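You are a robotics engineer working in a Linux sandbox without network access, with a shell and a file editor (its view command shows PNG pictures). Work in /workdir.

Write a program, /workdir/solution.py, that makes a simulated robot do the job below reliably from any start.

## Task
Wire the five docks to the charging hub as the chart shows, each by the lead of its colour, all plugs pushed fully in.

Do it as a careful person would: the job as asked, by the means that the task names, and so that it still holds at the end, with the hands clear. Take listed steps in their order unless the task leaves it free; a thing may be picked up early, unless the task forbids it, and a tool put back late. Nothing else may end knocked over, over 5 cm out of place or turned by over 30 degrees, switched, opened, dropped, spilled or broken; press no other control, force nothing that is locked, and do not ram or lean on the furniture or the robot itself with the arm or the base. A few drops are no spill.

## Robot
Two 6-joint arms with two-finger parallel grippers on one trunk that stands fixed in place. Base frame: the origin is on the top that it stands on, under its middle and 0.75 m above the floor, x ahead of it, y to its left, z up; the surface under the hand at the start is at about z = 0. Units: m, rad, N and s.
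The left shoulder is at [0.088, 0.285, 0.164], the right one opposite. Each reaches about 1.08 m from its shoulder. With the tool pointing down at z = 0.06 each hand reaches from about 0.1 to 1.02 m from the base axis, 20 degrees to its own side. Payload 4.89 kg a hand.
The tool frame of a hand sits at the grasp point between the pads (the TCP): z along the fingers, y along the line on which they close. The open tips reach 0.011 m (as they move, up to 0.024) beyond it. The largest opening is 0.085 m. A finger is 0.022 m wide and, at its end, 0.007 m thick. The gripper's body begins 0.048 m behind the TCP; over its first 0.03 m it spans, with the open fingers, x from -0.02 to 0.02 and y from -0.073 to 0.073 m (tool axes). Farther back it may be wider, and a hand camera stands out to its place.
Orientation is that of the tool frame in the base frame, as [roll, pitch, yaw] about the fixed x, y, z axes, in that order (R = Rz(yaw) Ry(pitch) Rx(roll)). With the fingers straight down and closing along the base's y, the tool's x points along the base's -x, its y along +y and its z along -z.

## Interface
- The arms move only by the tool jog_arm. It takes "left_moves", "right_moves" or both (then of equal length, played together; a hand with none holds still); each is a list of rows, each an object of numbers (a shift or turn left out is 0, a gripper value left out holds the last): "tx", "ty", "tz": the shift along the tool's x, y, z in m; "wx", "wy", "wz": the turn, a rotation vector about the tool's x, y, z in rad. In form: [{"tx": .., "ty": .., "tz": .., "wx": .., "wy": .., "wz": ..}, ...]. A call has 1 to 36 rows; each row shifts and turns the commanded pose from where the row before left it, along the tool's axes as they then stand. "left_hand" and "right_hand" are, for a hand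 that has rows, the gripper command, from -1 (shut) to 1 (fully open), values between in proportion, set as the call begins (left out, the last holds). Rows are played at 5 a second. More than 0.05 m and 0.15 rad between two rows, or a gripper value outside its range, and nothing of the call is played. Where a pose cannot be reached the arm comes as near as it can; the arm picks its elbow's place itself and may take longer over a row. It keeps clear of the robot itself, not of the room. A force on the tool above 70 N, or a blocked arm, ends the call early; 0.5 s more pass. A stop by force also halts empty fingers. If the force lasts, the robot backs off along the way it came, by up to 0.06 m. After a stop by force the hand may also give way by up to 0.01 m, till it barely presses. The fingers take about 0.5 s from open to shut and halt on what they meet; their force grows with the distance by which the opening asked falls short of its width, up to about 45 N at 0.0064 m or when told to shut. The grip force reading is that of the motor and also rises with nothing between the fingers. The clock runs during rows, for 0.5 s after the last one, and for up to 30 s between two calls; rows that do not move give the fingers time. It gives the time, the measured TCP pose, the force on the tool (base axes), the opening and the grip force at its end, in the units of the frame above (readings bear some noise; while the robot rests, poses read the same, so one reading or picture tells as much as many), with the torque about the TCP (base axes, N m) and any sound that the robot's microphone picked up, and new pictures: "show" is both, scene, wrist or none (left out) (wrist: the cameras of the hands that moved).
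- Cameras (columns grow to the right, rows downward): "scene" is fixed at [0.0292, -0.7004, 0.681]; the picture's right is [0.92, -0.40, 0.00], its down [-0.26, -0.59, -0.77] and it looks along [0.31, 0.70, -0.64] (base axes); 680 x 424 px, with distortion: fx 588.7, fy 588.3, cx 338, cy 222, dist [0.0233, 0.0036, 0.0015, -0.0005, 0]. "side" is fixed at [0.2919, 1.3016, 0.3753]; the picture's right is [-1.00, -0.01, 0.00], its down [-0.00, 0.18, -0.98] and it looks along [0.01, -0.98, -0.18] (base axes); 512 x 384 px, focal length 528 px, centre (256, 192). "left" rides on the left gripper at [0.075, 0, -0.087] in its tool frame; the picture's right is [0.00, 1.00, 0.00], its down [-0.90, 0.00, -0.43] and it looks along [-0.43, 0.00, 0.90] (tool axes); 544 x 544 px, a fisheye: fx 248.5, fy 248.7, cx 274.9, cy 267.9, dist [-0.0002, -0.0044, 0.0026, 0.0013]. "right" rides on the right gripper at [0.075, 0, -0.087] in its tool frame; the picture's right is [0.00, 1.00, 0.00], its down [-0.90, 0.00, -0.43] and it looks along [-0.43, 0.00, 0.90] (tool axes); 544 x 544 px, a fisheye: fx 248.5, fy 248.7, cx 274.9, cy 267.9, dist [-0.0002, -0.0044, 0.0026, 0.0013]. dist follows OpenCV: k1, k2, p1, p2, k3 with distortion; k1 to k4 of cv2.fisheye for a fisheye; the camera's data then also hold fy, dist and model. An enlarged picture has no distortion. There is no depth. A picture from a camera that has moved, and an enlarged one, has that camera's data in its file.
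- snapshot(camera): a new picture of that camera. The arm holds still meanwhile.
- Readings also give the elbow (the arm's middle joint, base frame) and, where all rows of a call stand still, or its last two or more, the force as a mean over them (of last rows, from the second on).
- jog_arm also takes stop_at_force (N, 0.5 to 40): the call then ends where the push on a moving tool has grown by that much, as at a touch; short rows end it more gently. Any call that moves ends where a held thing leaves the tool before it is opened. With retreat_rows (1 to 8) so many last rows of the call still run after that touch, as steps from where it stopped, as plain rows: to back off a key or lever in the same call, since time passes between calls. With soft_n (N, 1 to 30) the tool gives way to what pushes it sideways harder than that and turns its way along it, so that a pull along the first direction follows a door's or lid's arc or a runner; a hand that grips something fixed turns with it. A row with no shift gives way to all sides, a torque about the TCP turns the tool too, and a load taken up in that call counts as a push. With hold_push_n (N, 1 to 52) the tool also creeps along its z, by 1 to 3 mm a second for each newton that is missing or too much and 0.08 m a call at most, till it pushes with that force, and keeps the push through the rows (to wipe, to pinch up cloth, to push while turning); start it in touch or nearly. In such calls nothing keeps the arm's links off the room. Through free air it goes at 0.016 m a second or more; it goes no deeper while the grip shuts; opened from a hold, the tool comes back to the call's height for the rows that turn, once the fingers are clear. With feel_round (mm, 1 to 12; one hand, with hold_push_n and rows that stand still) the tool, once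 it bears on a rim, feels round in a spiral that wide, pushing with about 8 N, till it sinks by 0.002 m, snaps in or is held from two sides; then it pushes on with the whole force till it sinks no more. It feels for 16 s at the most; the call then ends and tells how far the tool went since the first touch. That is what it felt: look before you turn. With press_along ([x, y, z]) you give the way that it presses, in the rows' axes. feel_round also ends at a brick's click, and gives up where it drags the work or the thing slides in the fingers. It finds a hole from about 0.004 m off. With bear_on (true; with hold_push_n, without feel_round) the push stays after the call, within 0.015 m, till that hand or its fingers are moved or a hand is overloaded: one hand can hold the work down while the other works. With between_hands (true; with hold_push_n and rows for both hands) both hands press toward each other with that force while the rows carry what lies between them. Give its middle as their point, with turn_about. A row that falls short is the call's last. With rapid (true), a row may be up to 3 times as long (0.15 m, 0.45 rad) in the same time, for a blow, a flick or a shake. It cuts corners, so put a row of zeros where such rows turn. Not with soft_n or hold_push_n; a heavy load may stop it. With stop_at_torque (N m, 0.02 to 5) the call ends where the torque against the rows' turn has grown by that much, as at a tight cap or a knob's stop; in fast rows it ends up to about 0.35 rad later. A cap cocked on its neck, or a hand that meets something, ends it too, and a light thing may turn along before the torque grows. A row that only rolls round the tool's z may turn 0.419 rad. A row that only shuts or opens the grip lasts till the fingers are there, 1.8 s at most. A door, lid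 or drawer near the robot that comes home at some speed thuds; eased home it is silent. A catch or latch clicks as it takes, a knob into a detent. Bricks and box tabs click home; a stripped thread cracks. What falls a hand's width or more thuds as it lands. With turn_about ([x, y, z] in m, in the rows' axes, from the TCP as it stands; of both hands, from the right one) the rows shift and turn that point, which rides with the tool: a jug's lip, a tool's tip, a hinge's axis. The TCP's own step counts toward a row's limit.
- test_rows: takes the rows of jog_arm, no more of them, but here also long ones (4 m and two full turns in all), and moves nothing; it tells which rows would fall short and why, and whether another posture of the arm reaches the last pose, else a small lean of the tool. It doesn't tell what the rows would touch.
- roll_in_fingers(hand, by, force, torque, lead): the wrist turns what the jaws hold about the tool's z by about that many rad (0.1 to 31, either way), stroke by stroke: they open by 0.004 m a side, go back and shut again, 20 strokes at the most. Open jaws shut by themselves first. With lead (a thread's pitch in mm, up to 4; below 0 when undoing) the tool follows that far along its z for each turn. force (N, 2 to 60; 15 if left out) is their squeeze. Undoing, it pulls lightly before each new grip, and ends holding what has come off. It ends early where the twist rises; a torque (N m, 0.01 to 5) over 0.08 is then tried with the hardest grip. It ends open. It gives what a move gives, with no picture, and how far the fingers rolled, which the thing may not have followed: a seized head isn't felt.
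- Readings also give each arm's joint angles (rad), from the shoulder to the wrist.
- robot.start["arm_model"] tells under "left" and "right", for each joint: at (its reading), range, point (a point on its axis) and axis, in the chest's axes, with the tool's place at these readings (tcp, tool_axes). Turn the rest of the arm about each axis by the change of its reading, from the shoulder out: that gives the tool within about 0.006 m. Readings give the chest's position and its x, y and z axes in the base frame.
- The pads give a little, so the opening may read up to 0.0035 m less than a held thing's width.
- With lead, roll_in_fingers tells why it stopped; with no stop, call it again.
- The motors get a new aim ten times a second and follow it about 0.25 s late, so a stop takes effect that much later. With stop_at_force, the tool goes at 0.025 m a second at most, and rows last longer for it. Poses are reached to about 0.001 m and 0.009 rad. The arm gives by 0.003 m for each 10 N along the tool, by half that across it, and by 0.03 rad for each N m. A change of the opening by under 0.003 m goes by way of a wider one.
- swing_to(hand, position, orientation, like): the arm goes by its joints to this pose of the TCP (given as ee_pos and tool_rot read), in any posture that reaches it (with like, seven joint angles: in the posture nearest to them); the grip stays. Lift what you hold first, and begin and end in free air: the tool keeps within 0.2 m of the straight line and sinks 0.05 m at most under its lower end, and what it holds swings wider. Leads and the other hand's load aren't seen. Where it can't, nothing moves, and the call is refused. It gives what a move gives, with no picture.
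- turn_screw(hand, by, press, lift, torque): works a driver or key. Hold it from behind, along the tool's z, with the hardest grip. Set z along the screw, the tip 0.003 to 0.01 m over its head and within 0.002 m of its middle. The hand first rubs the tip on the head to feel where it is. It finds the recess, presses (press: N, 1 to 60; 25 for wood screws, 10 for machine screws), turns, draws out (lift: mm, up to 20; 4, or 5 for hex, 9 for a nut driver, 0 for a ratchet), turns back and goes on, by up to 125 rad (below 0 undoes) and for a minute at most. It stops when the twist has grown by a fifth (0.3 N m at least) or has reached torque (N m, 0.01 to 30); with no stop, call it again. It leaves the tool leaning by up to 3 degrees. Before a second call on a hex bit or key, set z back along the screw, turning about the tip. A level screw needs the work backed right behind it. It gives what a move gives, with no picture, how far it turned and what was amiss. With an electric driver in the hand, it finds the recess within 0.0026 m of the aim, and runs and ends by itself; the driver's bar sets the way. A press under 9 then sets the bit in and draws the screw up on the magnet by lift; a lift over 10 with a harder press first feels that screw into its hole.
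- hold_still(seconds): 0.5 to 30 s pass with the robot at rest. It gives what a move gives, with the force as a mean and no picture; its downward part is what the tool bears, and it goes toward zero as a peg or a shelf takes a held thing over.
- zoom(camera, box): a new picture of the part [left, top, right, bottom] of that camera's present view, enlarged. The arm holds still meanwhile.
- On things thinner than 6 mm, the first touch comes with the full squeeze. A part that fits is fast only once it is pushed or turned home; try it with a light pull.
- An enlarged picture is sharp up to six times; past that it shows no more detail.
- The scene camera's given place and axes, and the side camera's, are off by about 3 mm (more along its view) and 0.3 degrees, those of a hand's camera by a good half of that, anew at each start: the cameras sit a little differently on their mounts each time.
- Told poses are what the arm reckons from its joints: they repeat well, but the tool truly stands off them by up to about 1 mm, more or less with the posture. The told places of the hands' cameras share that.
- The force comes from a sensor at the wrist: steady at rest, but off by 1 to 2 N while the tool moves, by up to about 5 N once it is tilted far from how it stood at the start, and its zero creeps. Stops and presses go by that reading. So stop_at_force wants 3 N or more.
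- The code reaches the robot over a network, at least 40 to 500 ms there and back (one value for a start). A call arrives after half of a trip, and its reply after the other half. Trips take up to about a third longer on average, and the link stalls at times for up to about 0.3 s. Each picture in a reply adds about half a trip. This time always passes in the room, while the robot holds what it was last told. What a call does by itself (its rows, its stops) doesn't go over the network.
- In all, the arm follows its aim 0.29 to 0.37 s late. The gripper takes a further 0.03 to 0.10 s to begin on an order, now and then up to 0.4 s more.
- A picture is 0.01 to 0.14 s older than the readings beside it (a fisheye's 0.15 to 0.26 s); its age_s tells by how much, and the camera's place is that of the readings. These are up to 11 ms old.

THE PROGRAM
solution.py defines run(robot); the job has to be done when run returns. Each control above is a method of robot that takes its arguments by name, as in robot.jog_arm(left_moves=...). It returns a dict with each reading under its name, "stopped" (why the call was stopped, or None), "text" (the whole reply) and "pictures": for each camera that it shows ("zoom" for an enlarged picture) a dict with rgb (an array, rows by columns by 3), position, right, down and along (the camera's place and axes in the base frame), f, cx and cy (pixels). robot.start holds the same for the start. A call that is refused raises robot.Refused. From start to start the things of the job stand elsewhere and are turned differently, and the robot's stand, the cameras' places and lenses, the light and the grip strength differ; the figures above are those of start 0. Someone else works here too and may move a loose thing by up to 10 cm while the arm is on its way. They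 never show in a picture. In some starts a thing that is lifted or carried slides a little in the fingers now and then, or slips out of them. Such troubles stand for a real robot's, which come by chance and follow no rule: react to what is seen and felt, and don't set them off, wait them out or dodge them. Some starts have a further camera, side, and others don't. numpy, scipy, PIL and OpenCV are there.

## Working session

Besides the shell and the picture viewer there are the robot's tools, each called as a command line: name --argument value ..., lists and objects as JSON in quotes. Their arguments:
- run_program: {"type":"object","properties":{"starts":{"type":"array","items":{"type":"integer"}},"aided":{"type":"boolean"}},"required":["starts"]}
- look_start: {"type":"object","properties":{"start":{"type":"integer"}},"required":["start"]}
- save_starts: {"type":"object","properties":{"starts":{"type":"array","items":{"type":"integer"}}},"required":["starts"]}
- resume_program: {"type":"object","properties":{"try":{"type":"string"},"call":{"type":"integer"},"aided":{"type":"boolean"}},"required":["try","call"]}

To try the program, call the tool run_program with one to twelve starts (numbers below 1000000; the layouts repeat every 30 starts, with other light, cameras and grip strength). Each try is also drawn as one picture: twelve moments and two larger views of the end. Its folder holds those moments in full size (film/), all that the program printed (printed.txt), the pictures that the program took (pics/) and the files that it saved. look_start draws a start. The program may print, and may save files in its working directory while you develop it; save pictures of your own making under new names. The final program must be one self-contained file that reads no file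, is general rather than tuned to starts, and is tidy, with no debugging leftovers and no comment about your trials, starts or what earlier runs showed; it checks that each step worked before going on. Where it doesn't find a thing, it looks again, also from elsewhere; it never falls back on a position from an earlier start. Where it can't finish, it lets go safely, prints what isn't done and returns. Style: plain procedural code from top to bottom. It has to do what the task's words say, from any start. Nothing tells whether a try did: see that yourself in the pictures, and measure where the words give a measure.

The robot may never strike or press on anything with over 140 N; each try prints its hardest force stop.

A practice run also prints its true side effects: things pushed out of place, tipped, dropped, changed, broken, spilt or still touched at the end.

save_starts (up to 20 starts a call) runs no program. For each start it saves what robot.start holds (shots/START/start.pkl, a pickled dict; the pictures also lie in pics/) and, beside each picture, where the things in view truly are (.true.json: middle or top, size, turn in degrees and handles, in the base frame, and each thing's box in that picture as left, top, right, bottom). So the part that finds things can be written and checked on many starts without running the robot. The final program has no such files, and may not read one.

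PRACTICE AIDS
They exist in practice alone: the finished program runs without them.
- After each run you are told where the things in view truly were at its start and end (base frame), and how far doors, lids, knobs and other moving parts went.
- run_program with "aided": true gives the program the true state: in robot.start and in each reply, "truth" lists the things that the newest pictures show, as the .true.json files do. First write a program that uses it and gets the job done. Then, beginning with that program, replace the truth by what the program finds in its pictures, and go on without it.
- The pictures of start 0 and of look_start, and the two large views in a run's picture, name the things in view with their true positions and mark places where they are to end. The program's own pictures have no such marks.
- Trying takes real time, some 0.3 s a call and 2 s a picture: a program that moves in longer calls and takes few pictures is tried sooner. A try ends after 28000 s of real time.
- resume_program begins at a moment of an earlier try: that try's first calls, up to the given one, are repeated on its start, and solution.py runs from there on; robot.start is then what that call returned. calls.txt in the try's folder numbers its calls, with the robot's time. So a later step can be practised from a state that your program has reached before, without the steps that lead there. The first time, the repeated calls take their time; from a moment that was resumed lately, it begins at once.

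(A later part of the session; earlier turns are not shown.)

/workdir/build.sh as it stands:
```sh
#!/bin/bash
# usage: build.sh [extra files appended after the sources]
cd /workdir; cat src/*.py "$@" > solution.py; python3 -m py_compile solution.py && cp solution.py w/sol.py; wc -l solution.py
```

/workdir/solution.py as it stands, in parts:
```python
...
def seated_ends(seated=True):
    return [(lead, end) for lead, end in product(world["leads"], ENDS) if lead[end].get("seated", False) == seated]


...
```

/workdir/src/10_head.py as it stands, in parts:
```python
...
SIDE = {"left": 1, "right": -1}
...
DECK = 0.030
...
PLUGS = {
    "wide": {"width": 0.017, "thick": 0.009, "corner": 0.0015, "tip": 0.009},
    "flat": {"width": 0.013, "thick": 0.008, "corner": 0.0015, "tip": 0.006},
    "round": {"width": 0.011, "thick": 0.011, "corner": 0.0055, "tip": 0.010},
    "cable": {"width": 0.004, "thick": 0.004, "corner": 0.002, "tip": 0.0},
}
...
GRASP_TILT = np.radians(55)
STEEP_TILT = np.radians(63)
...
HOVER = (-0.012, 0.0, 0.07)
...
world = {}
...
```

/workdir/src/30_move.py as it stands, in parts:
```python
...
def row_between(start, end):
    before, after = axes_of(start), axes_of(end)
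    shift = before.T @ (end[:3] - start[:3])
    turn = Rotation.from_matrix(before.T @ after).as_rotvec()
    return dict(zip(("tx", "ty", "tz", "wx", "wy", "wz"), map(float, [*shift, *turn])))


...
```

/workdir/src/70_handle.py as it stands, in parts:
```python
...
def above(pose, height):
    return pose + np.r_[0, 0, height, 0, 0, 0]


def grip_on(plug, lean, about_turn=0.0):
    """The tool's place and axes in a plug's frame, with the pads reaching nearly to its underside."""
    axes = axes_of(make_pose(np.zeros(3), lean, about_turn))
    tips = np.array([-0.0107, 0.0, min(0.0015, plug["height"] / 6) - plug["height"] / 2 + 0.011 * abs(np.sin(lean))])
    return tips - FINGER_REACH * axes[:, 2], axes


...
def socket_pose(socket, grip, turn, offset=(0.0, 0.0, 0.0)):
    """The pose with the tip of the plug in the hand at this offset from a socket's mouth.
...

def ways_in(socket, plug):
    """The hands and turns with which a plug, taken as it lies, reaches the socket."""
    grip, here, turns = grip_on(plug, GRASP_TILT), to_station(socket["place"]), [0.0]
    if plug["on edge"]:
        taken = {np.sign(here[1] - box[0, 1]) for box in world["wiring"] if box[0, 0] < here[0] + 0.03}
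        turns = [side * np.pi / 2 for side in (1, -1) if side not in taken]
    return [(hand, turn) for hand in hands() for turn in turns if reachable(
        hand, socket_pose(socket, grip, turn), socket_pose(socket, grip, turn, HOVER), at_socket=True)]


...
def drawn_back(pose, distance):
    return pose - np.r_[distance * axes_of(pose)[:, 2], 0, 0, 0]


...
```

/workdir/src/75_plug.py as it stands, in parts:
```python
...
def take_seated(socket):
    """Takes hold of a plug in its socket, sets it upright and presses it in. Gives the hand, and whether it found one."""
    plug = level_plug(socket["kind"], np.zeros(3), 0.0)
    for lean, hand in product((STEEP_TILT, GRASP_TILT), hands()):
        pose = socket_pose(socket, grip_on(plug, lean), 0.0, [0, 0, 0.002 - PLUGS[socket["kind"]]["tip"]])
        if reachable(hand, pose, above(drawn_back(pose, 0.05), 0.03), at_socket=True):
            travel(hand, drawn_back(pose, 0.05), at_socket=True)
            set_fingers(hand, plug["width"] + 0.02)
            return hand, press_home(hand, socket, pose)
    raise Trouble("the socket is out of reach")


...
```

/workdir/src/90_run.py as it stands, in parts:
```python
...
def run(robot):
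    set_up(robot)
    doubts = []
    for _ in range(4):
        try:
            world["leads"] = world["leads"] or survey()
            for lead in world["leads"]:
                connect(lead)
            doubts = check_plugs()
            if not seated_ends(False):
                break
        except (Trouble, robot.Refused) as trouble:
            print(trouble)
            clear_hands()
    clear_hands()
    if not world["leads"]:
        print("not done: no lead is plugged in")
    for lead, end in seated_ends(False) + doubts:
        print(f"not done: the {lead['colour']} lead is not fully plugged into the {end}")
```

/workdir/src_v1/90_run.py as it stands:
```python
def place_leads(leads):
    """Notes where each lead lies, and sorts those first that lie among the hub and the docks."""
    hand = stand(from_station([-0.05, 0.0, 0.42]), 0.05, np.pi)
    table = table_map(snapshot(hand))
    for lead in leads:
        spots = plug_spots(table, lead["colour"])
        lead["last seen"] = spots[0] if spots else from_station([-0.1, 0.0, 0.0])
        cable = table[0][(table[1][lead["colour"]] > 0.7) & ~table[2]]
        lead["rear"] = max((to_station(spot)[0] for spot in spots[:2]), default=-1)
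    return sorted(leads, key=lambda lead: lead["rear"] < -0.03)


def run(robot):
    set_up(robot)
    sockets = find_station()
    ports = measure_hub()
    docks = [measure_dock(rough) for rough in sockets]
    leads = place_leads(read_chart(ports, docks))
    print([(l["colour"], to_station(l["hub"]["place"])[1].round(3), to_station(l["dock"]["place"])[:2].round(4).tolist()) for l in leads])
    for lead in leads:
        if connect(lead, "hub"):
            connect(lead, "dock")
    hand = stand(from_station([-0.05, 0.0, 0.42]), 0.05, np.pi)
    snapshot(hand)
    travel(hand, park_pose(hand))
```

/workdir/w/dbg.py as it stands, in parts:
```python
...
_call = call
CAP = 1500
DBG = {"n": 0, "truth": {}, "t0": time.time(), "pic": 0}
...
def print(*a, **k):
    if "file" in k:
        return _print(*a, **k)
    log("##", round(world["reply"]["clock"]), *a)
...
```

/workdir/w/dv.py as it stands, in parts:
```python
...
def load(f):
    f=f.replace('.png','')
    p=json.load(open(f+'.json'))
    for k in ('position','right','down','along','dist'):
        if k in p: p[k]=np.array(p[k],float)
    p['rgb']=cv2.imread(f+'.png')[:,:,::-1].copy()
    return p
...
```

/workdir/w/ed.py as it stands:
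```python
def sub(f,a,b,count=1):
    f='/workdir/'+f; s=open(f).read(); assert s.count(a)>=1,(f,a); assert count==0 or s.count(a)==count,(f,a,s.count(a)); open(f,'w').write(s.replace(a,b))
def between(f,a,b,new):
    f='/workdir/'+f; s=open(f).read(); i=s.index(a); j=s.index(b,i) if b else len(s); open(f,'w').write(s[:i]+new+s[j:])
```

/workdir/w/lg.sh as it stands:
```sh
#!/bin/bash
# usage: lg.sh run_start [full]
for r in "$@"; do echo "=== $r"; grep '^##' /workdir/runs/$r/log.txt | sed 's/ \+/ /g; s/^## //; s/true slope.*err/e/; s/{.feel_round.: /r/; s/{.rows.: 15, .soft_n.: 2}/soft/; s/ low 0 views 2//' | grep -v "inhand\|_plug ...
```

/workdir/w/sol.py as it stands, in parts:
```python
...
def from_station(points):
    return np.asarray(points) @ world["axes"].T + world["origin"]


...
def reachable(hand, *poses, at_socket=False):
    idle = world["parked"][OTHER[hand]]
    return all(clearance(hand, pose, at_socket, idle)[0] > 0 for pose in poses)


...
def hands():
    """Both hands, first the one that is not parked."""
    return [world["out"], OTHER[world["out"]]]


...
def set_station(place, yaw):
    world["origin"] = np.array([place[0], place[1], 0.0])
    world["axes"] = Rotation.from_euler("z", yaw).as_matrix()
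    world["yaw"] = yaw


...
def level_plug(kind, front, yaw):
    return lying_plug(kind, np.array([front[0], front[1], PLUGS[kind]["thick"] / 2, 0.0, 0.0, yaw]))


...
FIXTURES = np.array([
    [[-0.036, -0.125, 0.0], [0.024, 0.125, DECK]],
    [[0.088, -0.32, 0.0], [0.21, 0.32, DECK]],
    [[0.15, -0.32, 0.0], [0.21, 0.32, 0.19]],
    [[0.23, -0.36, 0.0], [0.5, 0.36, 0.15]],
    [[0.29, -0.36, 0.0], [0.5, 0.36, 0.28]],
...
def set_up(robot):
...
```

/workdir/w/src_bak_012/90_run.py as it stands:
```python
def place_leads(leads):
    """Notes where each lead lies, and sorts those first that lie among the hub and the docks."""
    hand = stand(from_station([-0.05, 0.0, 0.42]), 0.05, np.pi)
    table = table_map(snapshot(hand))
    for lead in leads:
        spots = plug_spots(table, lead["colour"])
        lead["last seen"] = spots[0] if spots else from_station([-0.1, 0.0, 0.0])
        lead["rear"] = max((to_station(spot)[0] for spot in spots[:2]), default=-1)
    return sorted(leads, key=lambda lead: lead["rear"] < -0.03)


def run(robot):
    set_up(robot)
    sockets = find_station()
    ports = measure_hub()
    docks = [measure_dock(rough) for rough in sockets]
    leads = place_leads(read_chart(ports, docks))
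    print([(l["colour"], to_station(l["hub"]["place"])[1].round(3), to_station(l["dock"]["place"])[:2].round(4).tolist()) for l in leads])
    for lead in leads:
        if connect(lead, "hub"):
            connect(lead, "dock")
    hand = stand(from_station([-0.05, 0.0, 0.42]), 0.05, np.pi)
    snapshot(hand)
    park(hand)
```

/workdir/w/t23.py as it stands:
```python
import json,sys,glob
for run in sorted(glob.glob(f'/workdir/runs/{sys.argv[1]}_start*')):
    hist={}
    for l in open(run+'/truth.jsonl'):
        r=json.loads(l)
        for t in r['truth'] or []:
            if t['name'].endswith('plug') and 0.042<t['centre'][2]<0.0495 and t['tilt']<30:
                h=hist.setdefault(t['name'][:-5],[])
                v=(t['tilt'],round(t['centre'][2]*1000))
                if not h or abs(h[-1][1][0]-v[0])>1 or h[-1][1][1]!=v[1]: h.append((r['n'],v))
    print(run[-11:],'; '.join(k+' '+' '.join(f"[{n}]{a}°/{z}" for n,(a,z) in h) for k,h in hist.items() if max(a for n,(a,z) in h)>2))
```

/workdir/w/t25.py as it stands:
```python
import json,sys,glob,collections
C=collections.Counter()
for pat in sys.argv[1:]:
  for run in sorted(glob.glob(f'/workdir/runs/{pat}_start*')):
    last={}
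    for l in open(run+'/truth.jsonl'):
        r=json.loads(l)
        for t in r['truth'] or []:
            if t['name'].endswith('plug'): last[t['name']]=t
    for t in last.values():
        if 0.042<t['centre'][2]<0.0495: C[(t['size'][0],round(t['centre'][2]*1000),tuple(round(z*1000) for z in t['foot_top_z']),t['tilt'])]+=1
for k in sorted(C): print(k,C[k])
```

```bash
cd /workdir && python3 - <<'EOF'
import sys; sys.path.insert(0,'w')
from ed import *
sub('src/70_handle.py','''def ways_in(socket, plug):''','''def can_press(hand, pose):
    """Whether the hand gets to a pose at a socket, with room to sink and lean as it presses."""
    return reachable(hand, pose, pose - [0, 0, 0.01, 0, 0.09, 0], at_socket=True)


def ways_in(socket, plug):''')
sub('src/70_handle.py','''    return [(hand, turn) for hand in hands() for turn in turns if reachable(
        hand, socket_pose(socket, grip, turn), socket_pose(socket, grip, turn, HOVER), at_socket=True)]''',
'''    return [(hand, turn) for hand in hands() for turn in turns if can_press(hand, socket_pose(socket, grip, turn))
            and reachable(hand, socket_pose(socket, grip, turn, HOVER), at_socket=True)]''')
sub('src/75_plug.py','''        if reachable(hand, pose, above(drawn_back(pose, 0.05), 0.03), at_socket=True):''','''        if can_press(hand, pose) and reachable(hand, above(drawn_back(pose, 0.05), 0.03), at_socket=True):''')
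EOF
cat > w/t27.py <<'EOF'
import re,glob,pickle,numpy as np
src = ''.join(open(f).read() for f in sorted(glob.glob('/workdir/src/*.py')))
exec(src)
class R: pass
r = R(); r.start = pickle.load(open('/workdir/shots/86/start.pkl', 'rb')); set_up(r)
world['fixtures']=FIXTURES
for x in (0.274,0.324,0.374):
  for y in (0.05,0,-0.05,-0.1):
    set_station([x,y],0.0); out=[]
    for name,(a,b),kind in [(f'p{i+1}',(0,0.08-0.04*i),'wide') for i in range(5)]+[('red',(0.112,0.27),'flat'),('blue',(0.112,0.135),'round'),('green',(0.112,0),'flat'),('yel',(0.112,-0.135),'round'),('white',(0.112,-0.27),'flat')]:
        s={'place':from_station([a,b,DECK]),'kind':kind}; plug=level_plug(kind,np.zeros(3),0); grip=grip_on(plug,GRASP_TILT)
        old=''.join(h[0] for h in SIDE if reachable(h,socket_pose(s,grip,0.0),socket_pose(s,grip,0.0,HOVER),at_socket=True))
        new=''.join(sorted(h[0] for h,t in ways_in(s,plug)))
        ts=''
        for lean,h in product((STEEP_TILT,GRASP_TILT),SIDE):
            pose=socket_pose(s, grip_on(plug, lean), 0.0, [0, 0, 0.002 - PLUGS[kind]["tip"]])
            if can_press(h,pose) and reachable(h, above(drawn_back(pose, 0.05), 0.03), at_socket=True): ts+=h[0]
        out.append(f"{name}:{new}"+(f"(was {old})" if old!=new else '')+('' if ts else ' NOTAKE'))
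    print(x,y,' '.join(out))
EOF
python3 w/t27.py
```

```text
0.274 0.05 p1:lr p2:lr p3:lr p4:lr p5:lr red:r blue:lr green:lr yel:lr white:l
0.274 0 p1:lr p2:lr p3:lr p4:lr p5:lr red:r blue:lr green:lr yel:lr white:l
0.274 -0.05 p1:lr p2:lr p3:lr p4:lr p5:lr red:r blue:lr green:lr yel:lr white:l
0.274 -0.1 p1:lr p2:lr p3:lr p4:lr p5:l red:lr blue:lr green:lr yel:l white:l
0.324 0.05 p1:lr p2:lr p3:lr p4:lr p5:lr red:r blue:lr green:lr yel:lr white:lr
0.324 0 p1:lr p2:lr p3:lr p4:lr p5:lr red:r blue:lr green:lr yel:lr white:l
0.324 -0.05 p1:lr p2:lr p3:lr p4:lr p5:lr red:lr blue:lr green:lr yel:lr white:l
0.324 -0.1 p1:lr p2:lr p3:lr p4:lr p5:l red:lr blue:lr green:lr yel:lr white:l
0.374 0.05 p1:lr p2:lr p3:lr p4:lr p5:lr red:lr blue:lr green:lr yel:lr white:lr
0.374 0 p1:lr p2:lr p3:lr p4:lr p5:lr red:lr blue:lr green:lr yel:lr white:lr
0.374 -0.05 p1:lr p2:lr p3:lr p4:lr p5:lr red:lr blue:lr green:lr yel:lr white:lr
0.374 -0.1 p1:lr p2:lr p3:lr p4:lr p5:lr red:lr blue:lr green:lr yel:lr white:l(was lr)
```

```bash
cd /workdir && python3 - <<'EOF'
import sys; sys.path.insert(0,'w')
from ed import *
sub('src/90_run.py','''    for lead, end in seated_ends(False) + doubts:
        print(f"not done: the {lead['colour']} lead is not fully plugged into the {end}")''','''    for lead, end in seated_ends(False):
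        print(f"not done: the {lead['colour']} lead is not plugged into the {end}")
    for lead, end in doubts:
        print(f"in doubt: the {lead['colour']} plug may not be fully in the {end}")''')
EOF
cat > w/lint.py <<'EOF'
import ast,sys,builtins
src=open('/workdir/solution.py').read(); t=ast.parse(src)
loads={n.id for n in ast.walk(t) if isinstance(n,ast.Name) and isinstance(n.ctx,ast.Load)}
top=set()
for n in t.body:
    names=[]
    if isinstance(n,(ast.FunctionDef,ast.ClassDef)): names=[n.name]
    elif isinstance(n,ast.Assign): names=[x.id for a in n.targets for x in ast.walk(a) if isinstance(x,ast.Name)]
    elif isinstance(n,(ast.Import,ast.ImportFrom)): names=[a.asname or a.name for a in n.names]
    for x in names:
        if x in top: print('twice',x)
        top.add(x)
        if x not in loads and x!='run': print('unused',x)
for f in t.body:
    if isinstance(f,ast.FunctionDef):
        st={n.id for n in ast.walk(f) if isinstance(n,ast.Name) and isinstance(n.ctx,ast.Store)}|{a.arg for a in ast.walk(f) if isinstance(a,ast.arg)}|{n.name for n in ast.walk(f) if isinstance(n,(ast.FunctionDef,ast.ExceptHandler)) and n is not f}
        ld={n.id for n in ast.walk(f) if isinstance(n,ast.Name) and isinstance(n.ctx,ast.Load)}
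        for x in st-ld-{'_',None}: print(f.name,'unused local',x)
        for x in ld-st-top-set(dir(builtins)): print(f.name,'undefined',x)
        for x in st&top: print(f.name,'shadows',x)
print('longest',max(map(len,src.split('\n'))), 'lines',src.count('\n'))
EOF
./build.sh && python3 w/lint.py; cat src/50_station.py | sed -n 30,125p; cat src/55_chart.py
```

```text
1738 solution.py
row_between shadows shift
move_plug unused local way
move_plug unused local front
longest 129 lines 1738
def peak(score):
    """Row and column of the highest score, between the pixels, and that score."""
    row, column = np.unravel_index(np.argmax(score[1:-1, 1:-1]), np.subtract(score.shape, 2))
    near = score[row:row + 3, column:column + 3]
    offsets = [np.clip((a - c) / min(2 * (a - 2 * b + c), -1e-9), -0.5, 0.5) for a, b, c in (near[:, 1], near[1])]
    return row + 1 + offsets[0], column + 1 + offsets[1], float(near[1, 1])


def set_station(place, yaw):
    world["origin"] = np.array([place[0], place[1], 0.0])
    world["axes"] = Rotation.from_euler("z", yaw).as_matrix()
    world["yaw"] = yaw


def spot_hub(view):
    """Sets the station's frame roughly, from the hub's dark top. False if the view does not show it."""
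    set_station([0, 0], 0.0)
    step, size = 0.002, (0.12, 0.28)
    points, image = top_view(view, [0.33, 0.0, DECK], (0.5, 0.8), step)
    grey = image.mean(axis=2)
    dark = np.clip((0.7 - grey / np.median(grey)) / 0.25, 0, 1)
    fits = [(*peak(likeness(dark, box_shape(size, step, 0.215, 0.06, yaw), 0.1)), yaw)
            for yaw in np.arange(-0.4, 0.41, 0.01)]
    row, column, score, yaw = max(fits, key=lambda fit: fit[2])
    set_station(grid_point(points, row, column) + 0.006 * heading(yaw), yaw)
    return score > 0.7


def spot_docks(view):
    """The rough places of the five sockets, dark spots on white, from left to right; or None."""
    step, size = 0.001, (0.036, 0.036)
    points, image = top_view(view, from_station([0.11, 0.0, DECK]), (0.12, 0.8), step)
    blue = cv2.GaussianBlur(image[..., 2], (0, 0), 1.0)
    ring = (disc_shape(size, step, 0.034) - disc_shape(size, step, 0.02) > 0.5).astype(np.uint8)
    score = (cv2.erode(blue, ring) - blue) / np.median(blue)
    places = []
    for _ in range(5):
        row, column, contrast = peak(score)
        if contrast < 0.2:
            return None
        places.append(grid_point(points, row, column))
        score[:, max(int(column) - 60, 0):int(column) + 60] = -1
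    return sorted(places, key=lambda place: -to_station(place)[1])


def port_places(station):
    """The five ports from left to right, for a hub at [x, y, yaw]."""
    return np.r_[station[:2], DECK] + np.outer(np.arange(2, -3, -1) * PORT_PITCH, heading(station[2] + np.pi / 2))


def spot_ports(view):
    """The light rims of the hub's ports that the view shows, as (view, port from the left, pixel)."""
    step, size = 0.00025, (0.012, 0.02)
    points, image = top_view(view, from_station([0, 0, DECK]), (0.05, 0.22), step)
    grey = np.log(image.mean(axis=2) + 10)
    rim = box_shape(size, step, 0.0149, 0.007) - box_shape(size, step, 0.0134, 0.0058)
    score = likeness(cv2.GaussianBlur(grey, (0, 0), 0.8), cv2.GaussianBlur(rim, (0, 0), 1.2), 0.03)
    pitch, reach = round(PORT_PITCH / step), round(0.015 / step)
    found = []
    for port in range(5):
        first = score.shape[1] // 2 + (port - 2) * pitch - reach
        row, column, fit = peak(score[:, first:first + 2 * reach])
        if fit > 0.5:
            found.append((view, port, project(view, grid_point(points, row, first + column))))
    return found


def fit_hub(sightings):
    """Finds the hub's place together with how each hand's camera sits on its mount."""
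    spread = np.tile([0.0017] * 3 + [0.003] * 3, 2)

    def misses(guess):
        world["camera error"] = {"left": guess[3:9], "right": guess[9:15]}
        ports, lines = port_places(guess), []
        for view, port, pixel in sightings:
            near = project(view, ports[port] + np.array([[0, 0, 0], [0.001, 0, 0], [0, 0.001, 0]]))
            lines.append(np.linalg.solve((near[1:] - near[0]).T, pixel - near[0]))
        return np.r_[np.ravel(lines) / 0.7, guess[3:] / spread]

    first = np.r_[world["origin"][:2], world["yaw"], np.zeros(12)]
    best = least_squares(misses, first, loss="soft_l1", x_scale=0.001).x
    set_station(best[:2], best[2])
    return np.median(abs(misses(best)[:-12])) * 0.0007


def spot_socket(view, rough):
    """A dock's socket: its place and the kind of plug that it takes; or None."""
    step, size = 0.00025, (0.016, 0.016)
    points, image = top_view(view, rough, (0.04, 0.04), step)
    dark = -image.mean(axis=2)
    shapes = {"flat": box_shape(size, step, 0.01, 0.004), "round": disc_shape(size, step, 0.007)}
    fits = [(*peak(likeness(dark, shape, 5.0)), kind) for kind, shape in shapes.items()]
    row, column, score, kind = max(fits, key=lambda fit: fit[2])
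    return {"place": grid_point(points, row, column), "kind": kind} if score > 0.8 else None


# ---------------------------------------------------------------- the chart

def lettering(patch, light=False):
    """The line of writing in the middle of a patch, stretched to a fixed size; or None."""
    grey = cv2.GaussianBlur(patch.mean(axis=2), (0, 0), 0.7)
    rows, columns = grey.shape
    if light:
        ink = grey - np.percentile(grey, 10)
        ink /= np.percentile(ink[rows // 4:-rows // 4, columns // 4:-columns // 4], 95) + 1e-6
    else:
        ink = 1 - grey / (cv2.morphologyEx(grey, cv2.MORPH_CLOSE, np.ones((rows // 4,) * 2)) + 1e-6)
        ink /= np.percentile(ink, 98) + 1e-6
    for level in (0.5, 0.65, 0.8):
        _, labels, boxes, middles = cv2.connectedComponentsWithStats((ink > level).astype(np.uint8))
        letters = [n for n, ((x, y, wide, high, _), middle) in enumerate(zip(boxes, middles))
                   if n and min(x, y, columns - x - wide, rows - y - high) > 0
                   and high > 0.2 * rows and abs(middle[1] / rows - 0.5) < 0.25]
        if letters:
            line = ink[ndimage.find_objects(np.isin(labels, letters).astype(int))[0]]
            line = cv2.resize(line, (24 if light else 96, 24), interpolation=cv2.INTER_AREA)
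            line = cv2.GaussianBlur(line, (0, 0), 1.0)
            return unit((line - line.mean()).ravel())
    return None


def port_number(view, port):
    return lettering(top_view(view, port - 0.022 * world["axes"][:, 0], (0.024, 0.026), 0.0003)[1], light=True)


def dock_name(view, socket):
    middle = socket - 0.0225 * world["axes"][:, 0] - 0.016 * UP
    return lettering(sample(view, grid(middle, -UP, -world["axes"][:, 1], (0.028, 0.1), 0.0004)))


def pair_up(on_chart, on_things):
    """For each writing on the chart, which thing bears it; None unless that is plain."""
    if any(line is None for line in (*on_chart, *on_things)):
        return None
    alike = np.array(on_chart) @ np.array(on_things).T
    things = linear_sum_assignment(-alike)[1]
    matched = alike[:, things]
    own = np.diag(matched)
    loss_by_swap = own[:, None] + own[None] - matched - matched.T + 9 * np.eye(len(own))
    return things if loss_by_swap.min() > 0.3 and np.median(own) > 0.5 else None


def bar_ends(tint):
    """The ends (column, row) of the longest thin level bar of a tint."""
    thin = cv2.blur(cv2.morphologyEx(tint, cv2.MORPH_TOPHAT, np.ones((15, 1))), (5, 1))
    long = cv2.blur(thin, (61, 5))
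    row, column = np.unravel_index(np.argmax(long), long.shape)
    near = np.s_[max(row - 4, 0):row + 5, column]
    labels = ndimage.label(thin > 0.45 * thin[near].max())[0]
    pixels = np.argwhere(labels == labels[near][np.argmax(thin[near])])[:, ::-1].astype(float)
    middle = pixels.mean(axis=0)
    way = np.linalg.svd(pixels - middle, full_matrices=False)[2][0]
    way *= np.sign(way[0])
    along = (pixels - middle) @ way
    return middle + np.outer([-1, 1], way) * np.sqrt(3) * along.std()


def spot_chart(view):
    """The chart's rows from the top: colour, and the patches with the port's number and the dock's name."""
    lean = np.radians(55)
    down = -np.cos(lean) * world["axes"][:, 0] - np.sin(lean) * UP
    points = grid(from_station([0.34, 0.0, 0.11]), down, -world["axes"][:, 1], (0.3, 0.9), 0.0015)
    red, green, blue = np.log(cv2.GaussianBlur(sample(view, points), (0, 0), 0.7) + 15).transpose(2, 0, 1)
    tints = {"blue": blue - np.maximum(red, green), "red": red - np.maximum(green, blue),
             "green": green - np.maximum(red, blue), "yellow": np.minimum(red, green) - blue}
    ends = {colour: bar_ends(tint) for colour, tint in tints.items()}
    colours = sorted(ends, key=lambda colour: ends[colour][:, 1].mean())
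    gaps = np.diff([ends[colour][:, 1].mean() for colour in colours])
    rows = np.r_[0, np.cumsum(np.round(gaps / max(gaps.min(), 1)))]
    seen = np.vstack([ends[colour] for colour in colours])
    drawn = np.array([[end, row] for row in rows for end in (0, 1)], float)
    to_picture = cv2.findHomography(drawn, seen)[0] if rows[-1] <= 4 and gaps.min() > 6 else None
    if to_picture is None or abs(cv2.perspectiveTransform(drawn[None], to_picture)[0] - seen).max() > 4:
        return None

    def patch(row, left, right, columns):
        on_chart = np.dstack(np.meshgrid(np.linspace(left, right, columns), row - 0.25 + np.linspace(-0.7, 0.7, 56)))
        pixels = cv2.perspectiveTransform(on_chart, to_picture)
        return grid_point(points, pixels[..., 1:], pixels[..., :1])

    free = [row for row in range(5) if row not in rows] + ([-1] if rows[-1] == 3 else [])
    white = min(free, key=lambda row: sample(view, patch(row, -0.17, -0.03, 20))[14:-14].mean())
    return [{"colour": colour, "number": patch(row, -0.24, 0.02, 64), "name": patch(row, 1.02, 1.9, 220)}
            for row, colour in sorted(zip([*rows, white], [*colours, "white"]))]
```

```bash
cd /workdir && python3 - <<'EOF'
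import sys; sys.path.insert(0,'w')
from ed import *
sub('src/30_move.py','    shift = before.T @','    step = before.T @')
sub('src/30_move.py','[*shift, *turn]','[*step, *turn]')
sub('w/dbg.py','CAP = 1500','CAP = 2200')
EOF
./build.sh w/dbg.py
```

```text
1847 solution.py
```

run_program --starts '[92,93,95,118]' --aided true

```text
start 92: the program ran to its end; ended at 1083 s after 429 calls; force stops 0; side effects: none; picture: runs/023_start92/film.png
truly, at the start (base frame, m): red charging lead middle [0.223, 0.272, 0.003]; red wide plug middle [0.225, 0.167, 0.005], turned -167.0 degrees; red small plug middle [0.267, 0.178, 0.004], turned -167.0 degrees; blue charging lead middle [0.233, 0.156, 0.002]; blue wide plug middle [0.243, 0.052, 0.005], turned -162.0 degrees; blue small plug middle [0.285, 0.065, 0.006], turned -162.0 degrees; green charging lead middle [0.223, -0.333, 0.002]; green wide plug middle [0.219, -0.228, 0.005], turned -10.0 degrees; green small plug middle [0.262, -0.237, 0.004], turned -10.0 degrees; yellow charging lead middle [0.393, 0.292, 0.002]; yellow wide plug middle [0.382, 0.188, 0.005], turned -174.0 degrees; yellow small plug middle [0.426, 0.192, 0.006], turned -174.0 degrees; white charging lead middle [0.292, -0.205, 0.002]; white wide plug middle [0.212, -0.132, 0.005], turned 26.0 degrees; white small plug middle [0.252, -0.114, 0.004], turned 26.0 degrees; docked reader middle [0.548, -0.32, 0.093], turned -90.0 degrees
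truly, at the end (base frame, m): red charging lead middle [0.447, 0.098, 0.108]; red wide plug middle [0.374, -0.01, 0.044], turned 90.0 degrees; red small plug middle [0.486, 0.22, 0.045], turned -90.0 degrees; blue charging lead middle [0.471, 0.056, 0.064]; blue wide plug middle [0.374, 0.03, 0.044], turned 90.0 degrees; blue small plug middle [0.486, 0.085, 0.043], turned 130.0 degrees; green charging lead middle [0.436, -0.1, 0.064]; green wide plug middle [0.374, -0.09, 0.044], turned 89.0 degrees; green small plug middle [0.486, -0.05, 0.045], turned 90.0 degrees; yellow charging lead middle [0.477, -0.087, 0.073]; yellow wide plug middle [0.374, -0.05, 0.044], turned 91.0 degrees; yellow small plug middle [0.486, -0.185, 0.043], turned 137.0 degrees; white charging lead middle [0.468, -0.206, 0.097]; white wide plug middle [0.374, -0.13, 0.044], turned 91.0 degrees; white small plug middle [0.486, -0.32, 0.045], turned -89.0 degrees

start 93: the program ran to its end; ended at 978 s after 379 calls; force stops 0; side effects: none; picture: runs/023_start93/film.png
truly, at the start (base frame, m): red charging lead middle [0.153, 0.204, 0.002]; red wide plug middle [0.123, 0.103, 0.005], turned 175.0 degrees; red small plug middle [0.167, 0.101, 0.004], turned 175.0 degrees; blue charging lead middle [0.278, 0.164, 0.002]; blue wide plug middle [0.225, 0.073, 0.005], turned 162.0 degrees; blue small plug middle [0.267, 0.059, 0.006], turned 162.0 degrees; green charging lead middle [0.206, -0.274, 0.002]; green wide plug middle [0.177, -0.173, 0.005], turned 4.0 degrees; green small plug middle [0.221, -0.171, 0.004], turned 4.0 degrees; yellow charging lead middle [0.41, 0.255, 0.002]; yellow wide plug middle [0.369, 0.158, 0.005], turned 169.0 degrees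; yellow small plug middle [0.412, 0.149, 0.006], turned 169.0 degrees; white charging lead middle [0.346, -0.282, 0.002]; white wide plug middle [0.271, -0.208, 0.005], turned 33.0 degrees; white small plug middle [0.309, -0.185, 0.004], turned 33.0 degrees; docked phone middle [0.548, 0.22, 0.105], turned -90.0 degrees
truly, at the end (base frame, m): red charging lead middle [0.446, 0.099, 0.109]; red wide plug middle [0.374, -0.01, 0.044], turned 90.0 degrees; red small plug middle [0.485, 0.22, 0.045], turned -91.0 degrees; blue charging lead middle [0.467, 0.033, 0.064]; blue wide plug middle [0.374, 0.03, 0.044], turned 90.0 degrees; blue small plug middle [0.486, 0.085, 0.043], turned 88.0 degrees; green charging lead middle [0.428, -0.073, 0.062]; green wide plug middle [0.374, -0.09, 0.044], turned 90.0 degrees; green small plug middle [0.486, -0.05, 0.045], turned 90.0 degrees; yellow charging lead middle [0.478, -0.088, 0.074]; yellow wide plug middle [0.374, -0.05, 0.044], turned 90.0 degrees; yellow small plug middle [0.486, -0.185, 0.043], turned 120.0 degrees; white charging lead middle [0.448, -0.221, 0.118]; white wide plug middle [0.373, -0.13, 0.044], turned 89.0 degrees; white small plug middle [0.486, -0.32, 0.045], turned -89.0 degrees

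start 95: the program ran to its end; ended at 950 s after 400 calls; force stops 0; side effects: none; picture: runs/023_start95/film.png
truly, at the start (base frame, m): red charging lead middle [0.129, 0.156, 0.002]; red wide plug middle [0.105, 0.053, 0.005], turned 179.0 degrees; red small plug middle [0.149, 0.054, 0.004], turned 179.0 degrees; blue charging lead middle [0.283, 0.174, 0.002]; blue wide plug middle [0.235, 0.081, 0.005], turned 165.0 degrees; blue small plug middle [0.277, 0.069, 0.006], turned 165.0 degrees; green charging lead middle [0.16, -0.22, 0.002]; green wide plug middle [0.201, -0.123, 0.005], turned -35.0 degrees; green small plug middle [0.236, -0.149, 0.004], turned -35.0 degrees; yellow charging lead middle [0.361, 0.287, 0.002]; yellow wide plug middle [0.331, 0.186, 0.005], turned 176.0 degrees; yellow small plug middle [0.375, 0.182, 0.006], turned 176.0 degrees; white charging lead middle [0.389, -0.379, 0.002]; white wide plug middle [0.39, -0.274, 0.005], turned -13.0 degrees; white small plug middle [0.433, -0.285, 0.004], turned -13.0 degrees; docked phone middle [0.548, 0.22, 0.105], turned -90.0 degrees
truly, at the end (base frame, m): red charging lead middle [0.443, 0.099, 0.11]; red wide plug middle [0.373, -0.01, 0.044], turned 89.0 degrees; red small plug middle [0.485, 0.22, 0.045], turned -90.0 degrees; blue charging lead middle [0.47, 0.038, 0.064]; blue wide plug middle [0.374, 0.03, 0.044], turned 90.0 degrees; blue small plug middle [0.485, 0.085, 0.043], turned 86.0 degrees; green charging lead middle [0.43, -0.074, 0.061]; green wide plug middle [0.374, -0.09, 0.044], turned 89.0 degrees; green small plug middle [0.485, -0.05, 0.045], turned 90.0 degrees; yellow charging lead middle [0.475, -0.088, 0.075];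 yellow wide plug middle [0.373, -0.05, 0.044], turned 89.0 degrees; yellow small plug middle [0.485, -0.185, 0.044], turned 117.0 degrees; white charging lead middle [0.445, -0.222, 0.119]; white wide plug middle [0.373, -0.13, 0.044], turned 89.0 degrees; white small plug middle [0.485, -0.32, 0.045], turned -89.0 degrees

start 118: the program ran to its end; ended at 1042 s after 417 calls; force stops 0; side effects: none; picture: runs/023_start118/film.png
truly, at the start (base frame, m): red charging lead middle [0.118, 0.113, 0.002]; red wide plug middle [0.098, 0.01, 0.005], turned -178.0 degrees; red small plug middle [0.142, 0.012, 0.004], turned -178.0 degrees; blue charging lead middle [0.292, 0.176, 0.002]; blue wide plug middle [0.256, 0.077, 0.005], turned 172.0 degrees; blue small plug middle [0.299, 0.071, 0.006], turned 171.0 degrees; green charging lead middle [0.233, -0.27, 0.002]; green wide plug middle [0.166, -0.183, 0.005], turned 28.0 degrees; green small plug middle [0.21, -0.175, 0.004], turned 34.0 degrees; yellow charging lead middle [0.38, 0.283, 0.002]; yellow wide plug middle [0.374, 0.178, 0.005], turned -171.0 degrees; yellow small plug middle [0.417, 0.185, 0.006], turned -171.0 degrees; white charging lead middle [0.328, -0.328, 0.002]; white wide plug middle [0.345, -0.222, 0.005], turned -22.0 degrees; white small plug middle [0.383, -0.243, 0.004], turned -21.0 degrees; docked phone middle [0.548, 0.22, 0.105], turned -90.0 degrees
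truly, at the end (base frame, m): red charging lead middle [0.448, 0.098, 0.11]; red wide plug middle [0.374, -0.01, 0.044], turned 91.0 degrees; red small plug middle [0.486, 0.22, 0.045], turned -90.0 degrees; blue charging lead middle [0.473, 0.047, 0.066]; blue wide plug middle [0.374, 0.03, 0.044], turned 91.0 degrees; blue small plug middle [0.486, 0.085, 0.043], turned 119.0 degrees; green charging lead middle [0.414, -0.082, 0.055]; green wide plug middle [0.374, -0.09, 0.044], turned 91.0 degrees; green small plug middle [0.486, -0.05, 0.045], turned -90.0 degrees; yellow charging lead middle [0.473, -0.086, 0.066]; yellow wide plug middle [0.373, -0.05, 0.044], turned 90.0 degrees; yellow small plug middle [0.486, -0.185, 0.043], turned 124.0 degrees; white charging lead middle [0.44, -0.226, 0.118]; white wide plug middle [0.373, -0.13, 0.044], turned 91.0 degrees; white small plug middle [0.486, -0.32, 0.045], turned -90.0 degrees
```

```bash
cd /workdir; python3 w/t25.py 023; python3 w/t23.py 023; for s in 92 93 95 118; do w/lg.sh 023_start$s | grep -v "r4} .*snap\| mis 0.0[0-5] e \|^skew\|soft .*snap"; done
```

```text
(0.011, 43, (20, 66), 1) 2
(0.011, 43, (21, 66), 0) 2
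(0.011, 43, (21, 66), 1) 2
(0.011, 43, (21, 66), 2) 1
(0.011, 44, (20, 67), 3) 1
(0.013, 45, (23, 66), 0) 2
(0.013, 45, (23, 66), 1) 2
(0.013, 45, (23, 66), 2) 2
(0.013, 45, (23, 66), 3) 1
(0.013, 45, (24, 66), 0) 3
(0.013, 45, (24, 66), 1) 1
(0.013, 45, (24, 66), 2) 1
(0.017, 44, (21, 66), 0) 10
(0.017, 44, (21, 66), 1) 3
(0.017, 44, (21, 66), 2) 5
(0.017, 44, (21, 66), 3) 1
(0.017, 44, (21, 67), 2) 1
23_start118 yellow wide [144]4°/44; blue wide [201]3°/44; white wide [269]3°/44
023_start92 
023_start93 red small [358]3°/45
023_start95 yellow wide [155]4°/44 [215]2°/44; yellow small [182]3°/44; white wide [277]3°/44; red wide [334]3°/44
=== 023_start92
86 [('green', -0.04, 0.0), ('yellow', 0.0, -0.135), ('blue', 0.08, 0.135), ('red', 0.04, 0.27), ('white', -0.08, -0.27)]
laid True left [ 0.18 -0.03] [ 0. 0. -86.] 3.4 s
576 blue lead, dock end: the fingers came down on something
laid True left [0.34 0.17] [ 0. 0. -134.] 0.3 s
laid True left [ 0.18 -0.01] [ 0. -1. -147.] 1.9 s
1059 check {'snap'}
stands True flat [ 0.11 -0.27] 0.57 0.0
=== 023_start93
89 [('green', -0.04, 0.0), ('yellow', 0.0, -0.135), ('blue', 0.08, 0.135), ('white', -0.08, -0.27), ('red', 0.04, 0.27)]
laid True left [ 0.19 -0.01] [ 0. -0. -148.] 2.3 s
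951 check {'snap'}
stands True flat [ 0.11 -0.27] 0.59 0.0
=== 023_start95
84 [('green', -0.04, -0.0), ('yellow', 0.0, -0.135), ('blue', 0.08, 0.135), ('white', -0.08, -0.27), ('red', 0.04, 0.27)]
laid True left [ 0.21 -0.05] [ 0. 1. -115.] 3.8 s
726 LEAVE STOP out of reach [ 0.447 -0.32 0.079 -0.002 -0.647 3.138] [-1.9, 0.5, 0.8]
laid True left [ 0.19 -0.01] [ 0. -1. -147.] 2.4 s
924 check {'snap'}
stands True flat [ 0.11 -0.27] 0.57 0.005
=== 023_start118
92 [('green', -0.04, -0.0), ('yellow', 0.0, -0.135), ('blue', 0.08, 0.135), ('white', -0.08, -0.27), ('red', 0.04, 0.27)]
235 press flat left 0 r5} [ 0. 0.3 -2.6] {'snap'}
669 press wide right 0 r7} [-0.9 0.8 -5.8] {'snap'}
move_plug False 0.0 s to 772.2
laid True right [0.1 0.19] [-0. -0. 90.] 1.9 s
874 press wide right 0 r7} [-1.3 0.9 -6. ] {'snap'}
laid True left [ 0.19 -0.02] [ -0. -1. -151.] 2.3 s
1014 check {'snap'}
stands True flat [ 0.11 -0.27] 0.57 0.0
```

```bash
cd /workdir && python3 - <<'EOF'
import sys; sys.path.insert(0,'w')
from ed import *
sub('src/90_run.py','except (Trouble, robot.Refused) as trouble:','except (Trouble, robot.Refused, ValueError, cv2.error) as trouble:')
EOF
./build.sh && python3 w/lint.py; cp solution.py w/clean_024.py
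```

```text
1738 solution.py
move_plug unused local way
move_plug unused local front
longest 129 lines 1738
```

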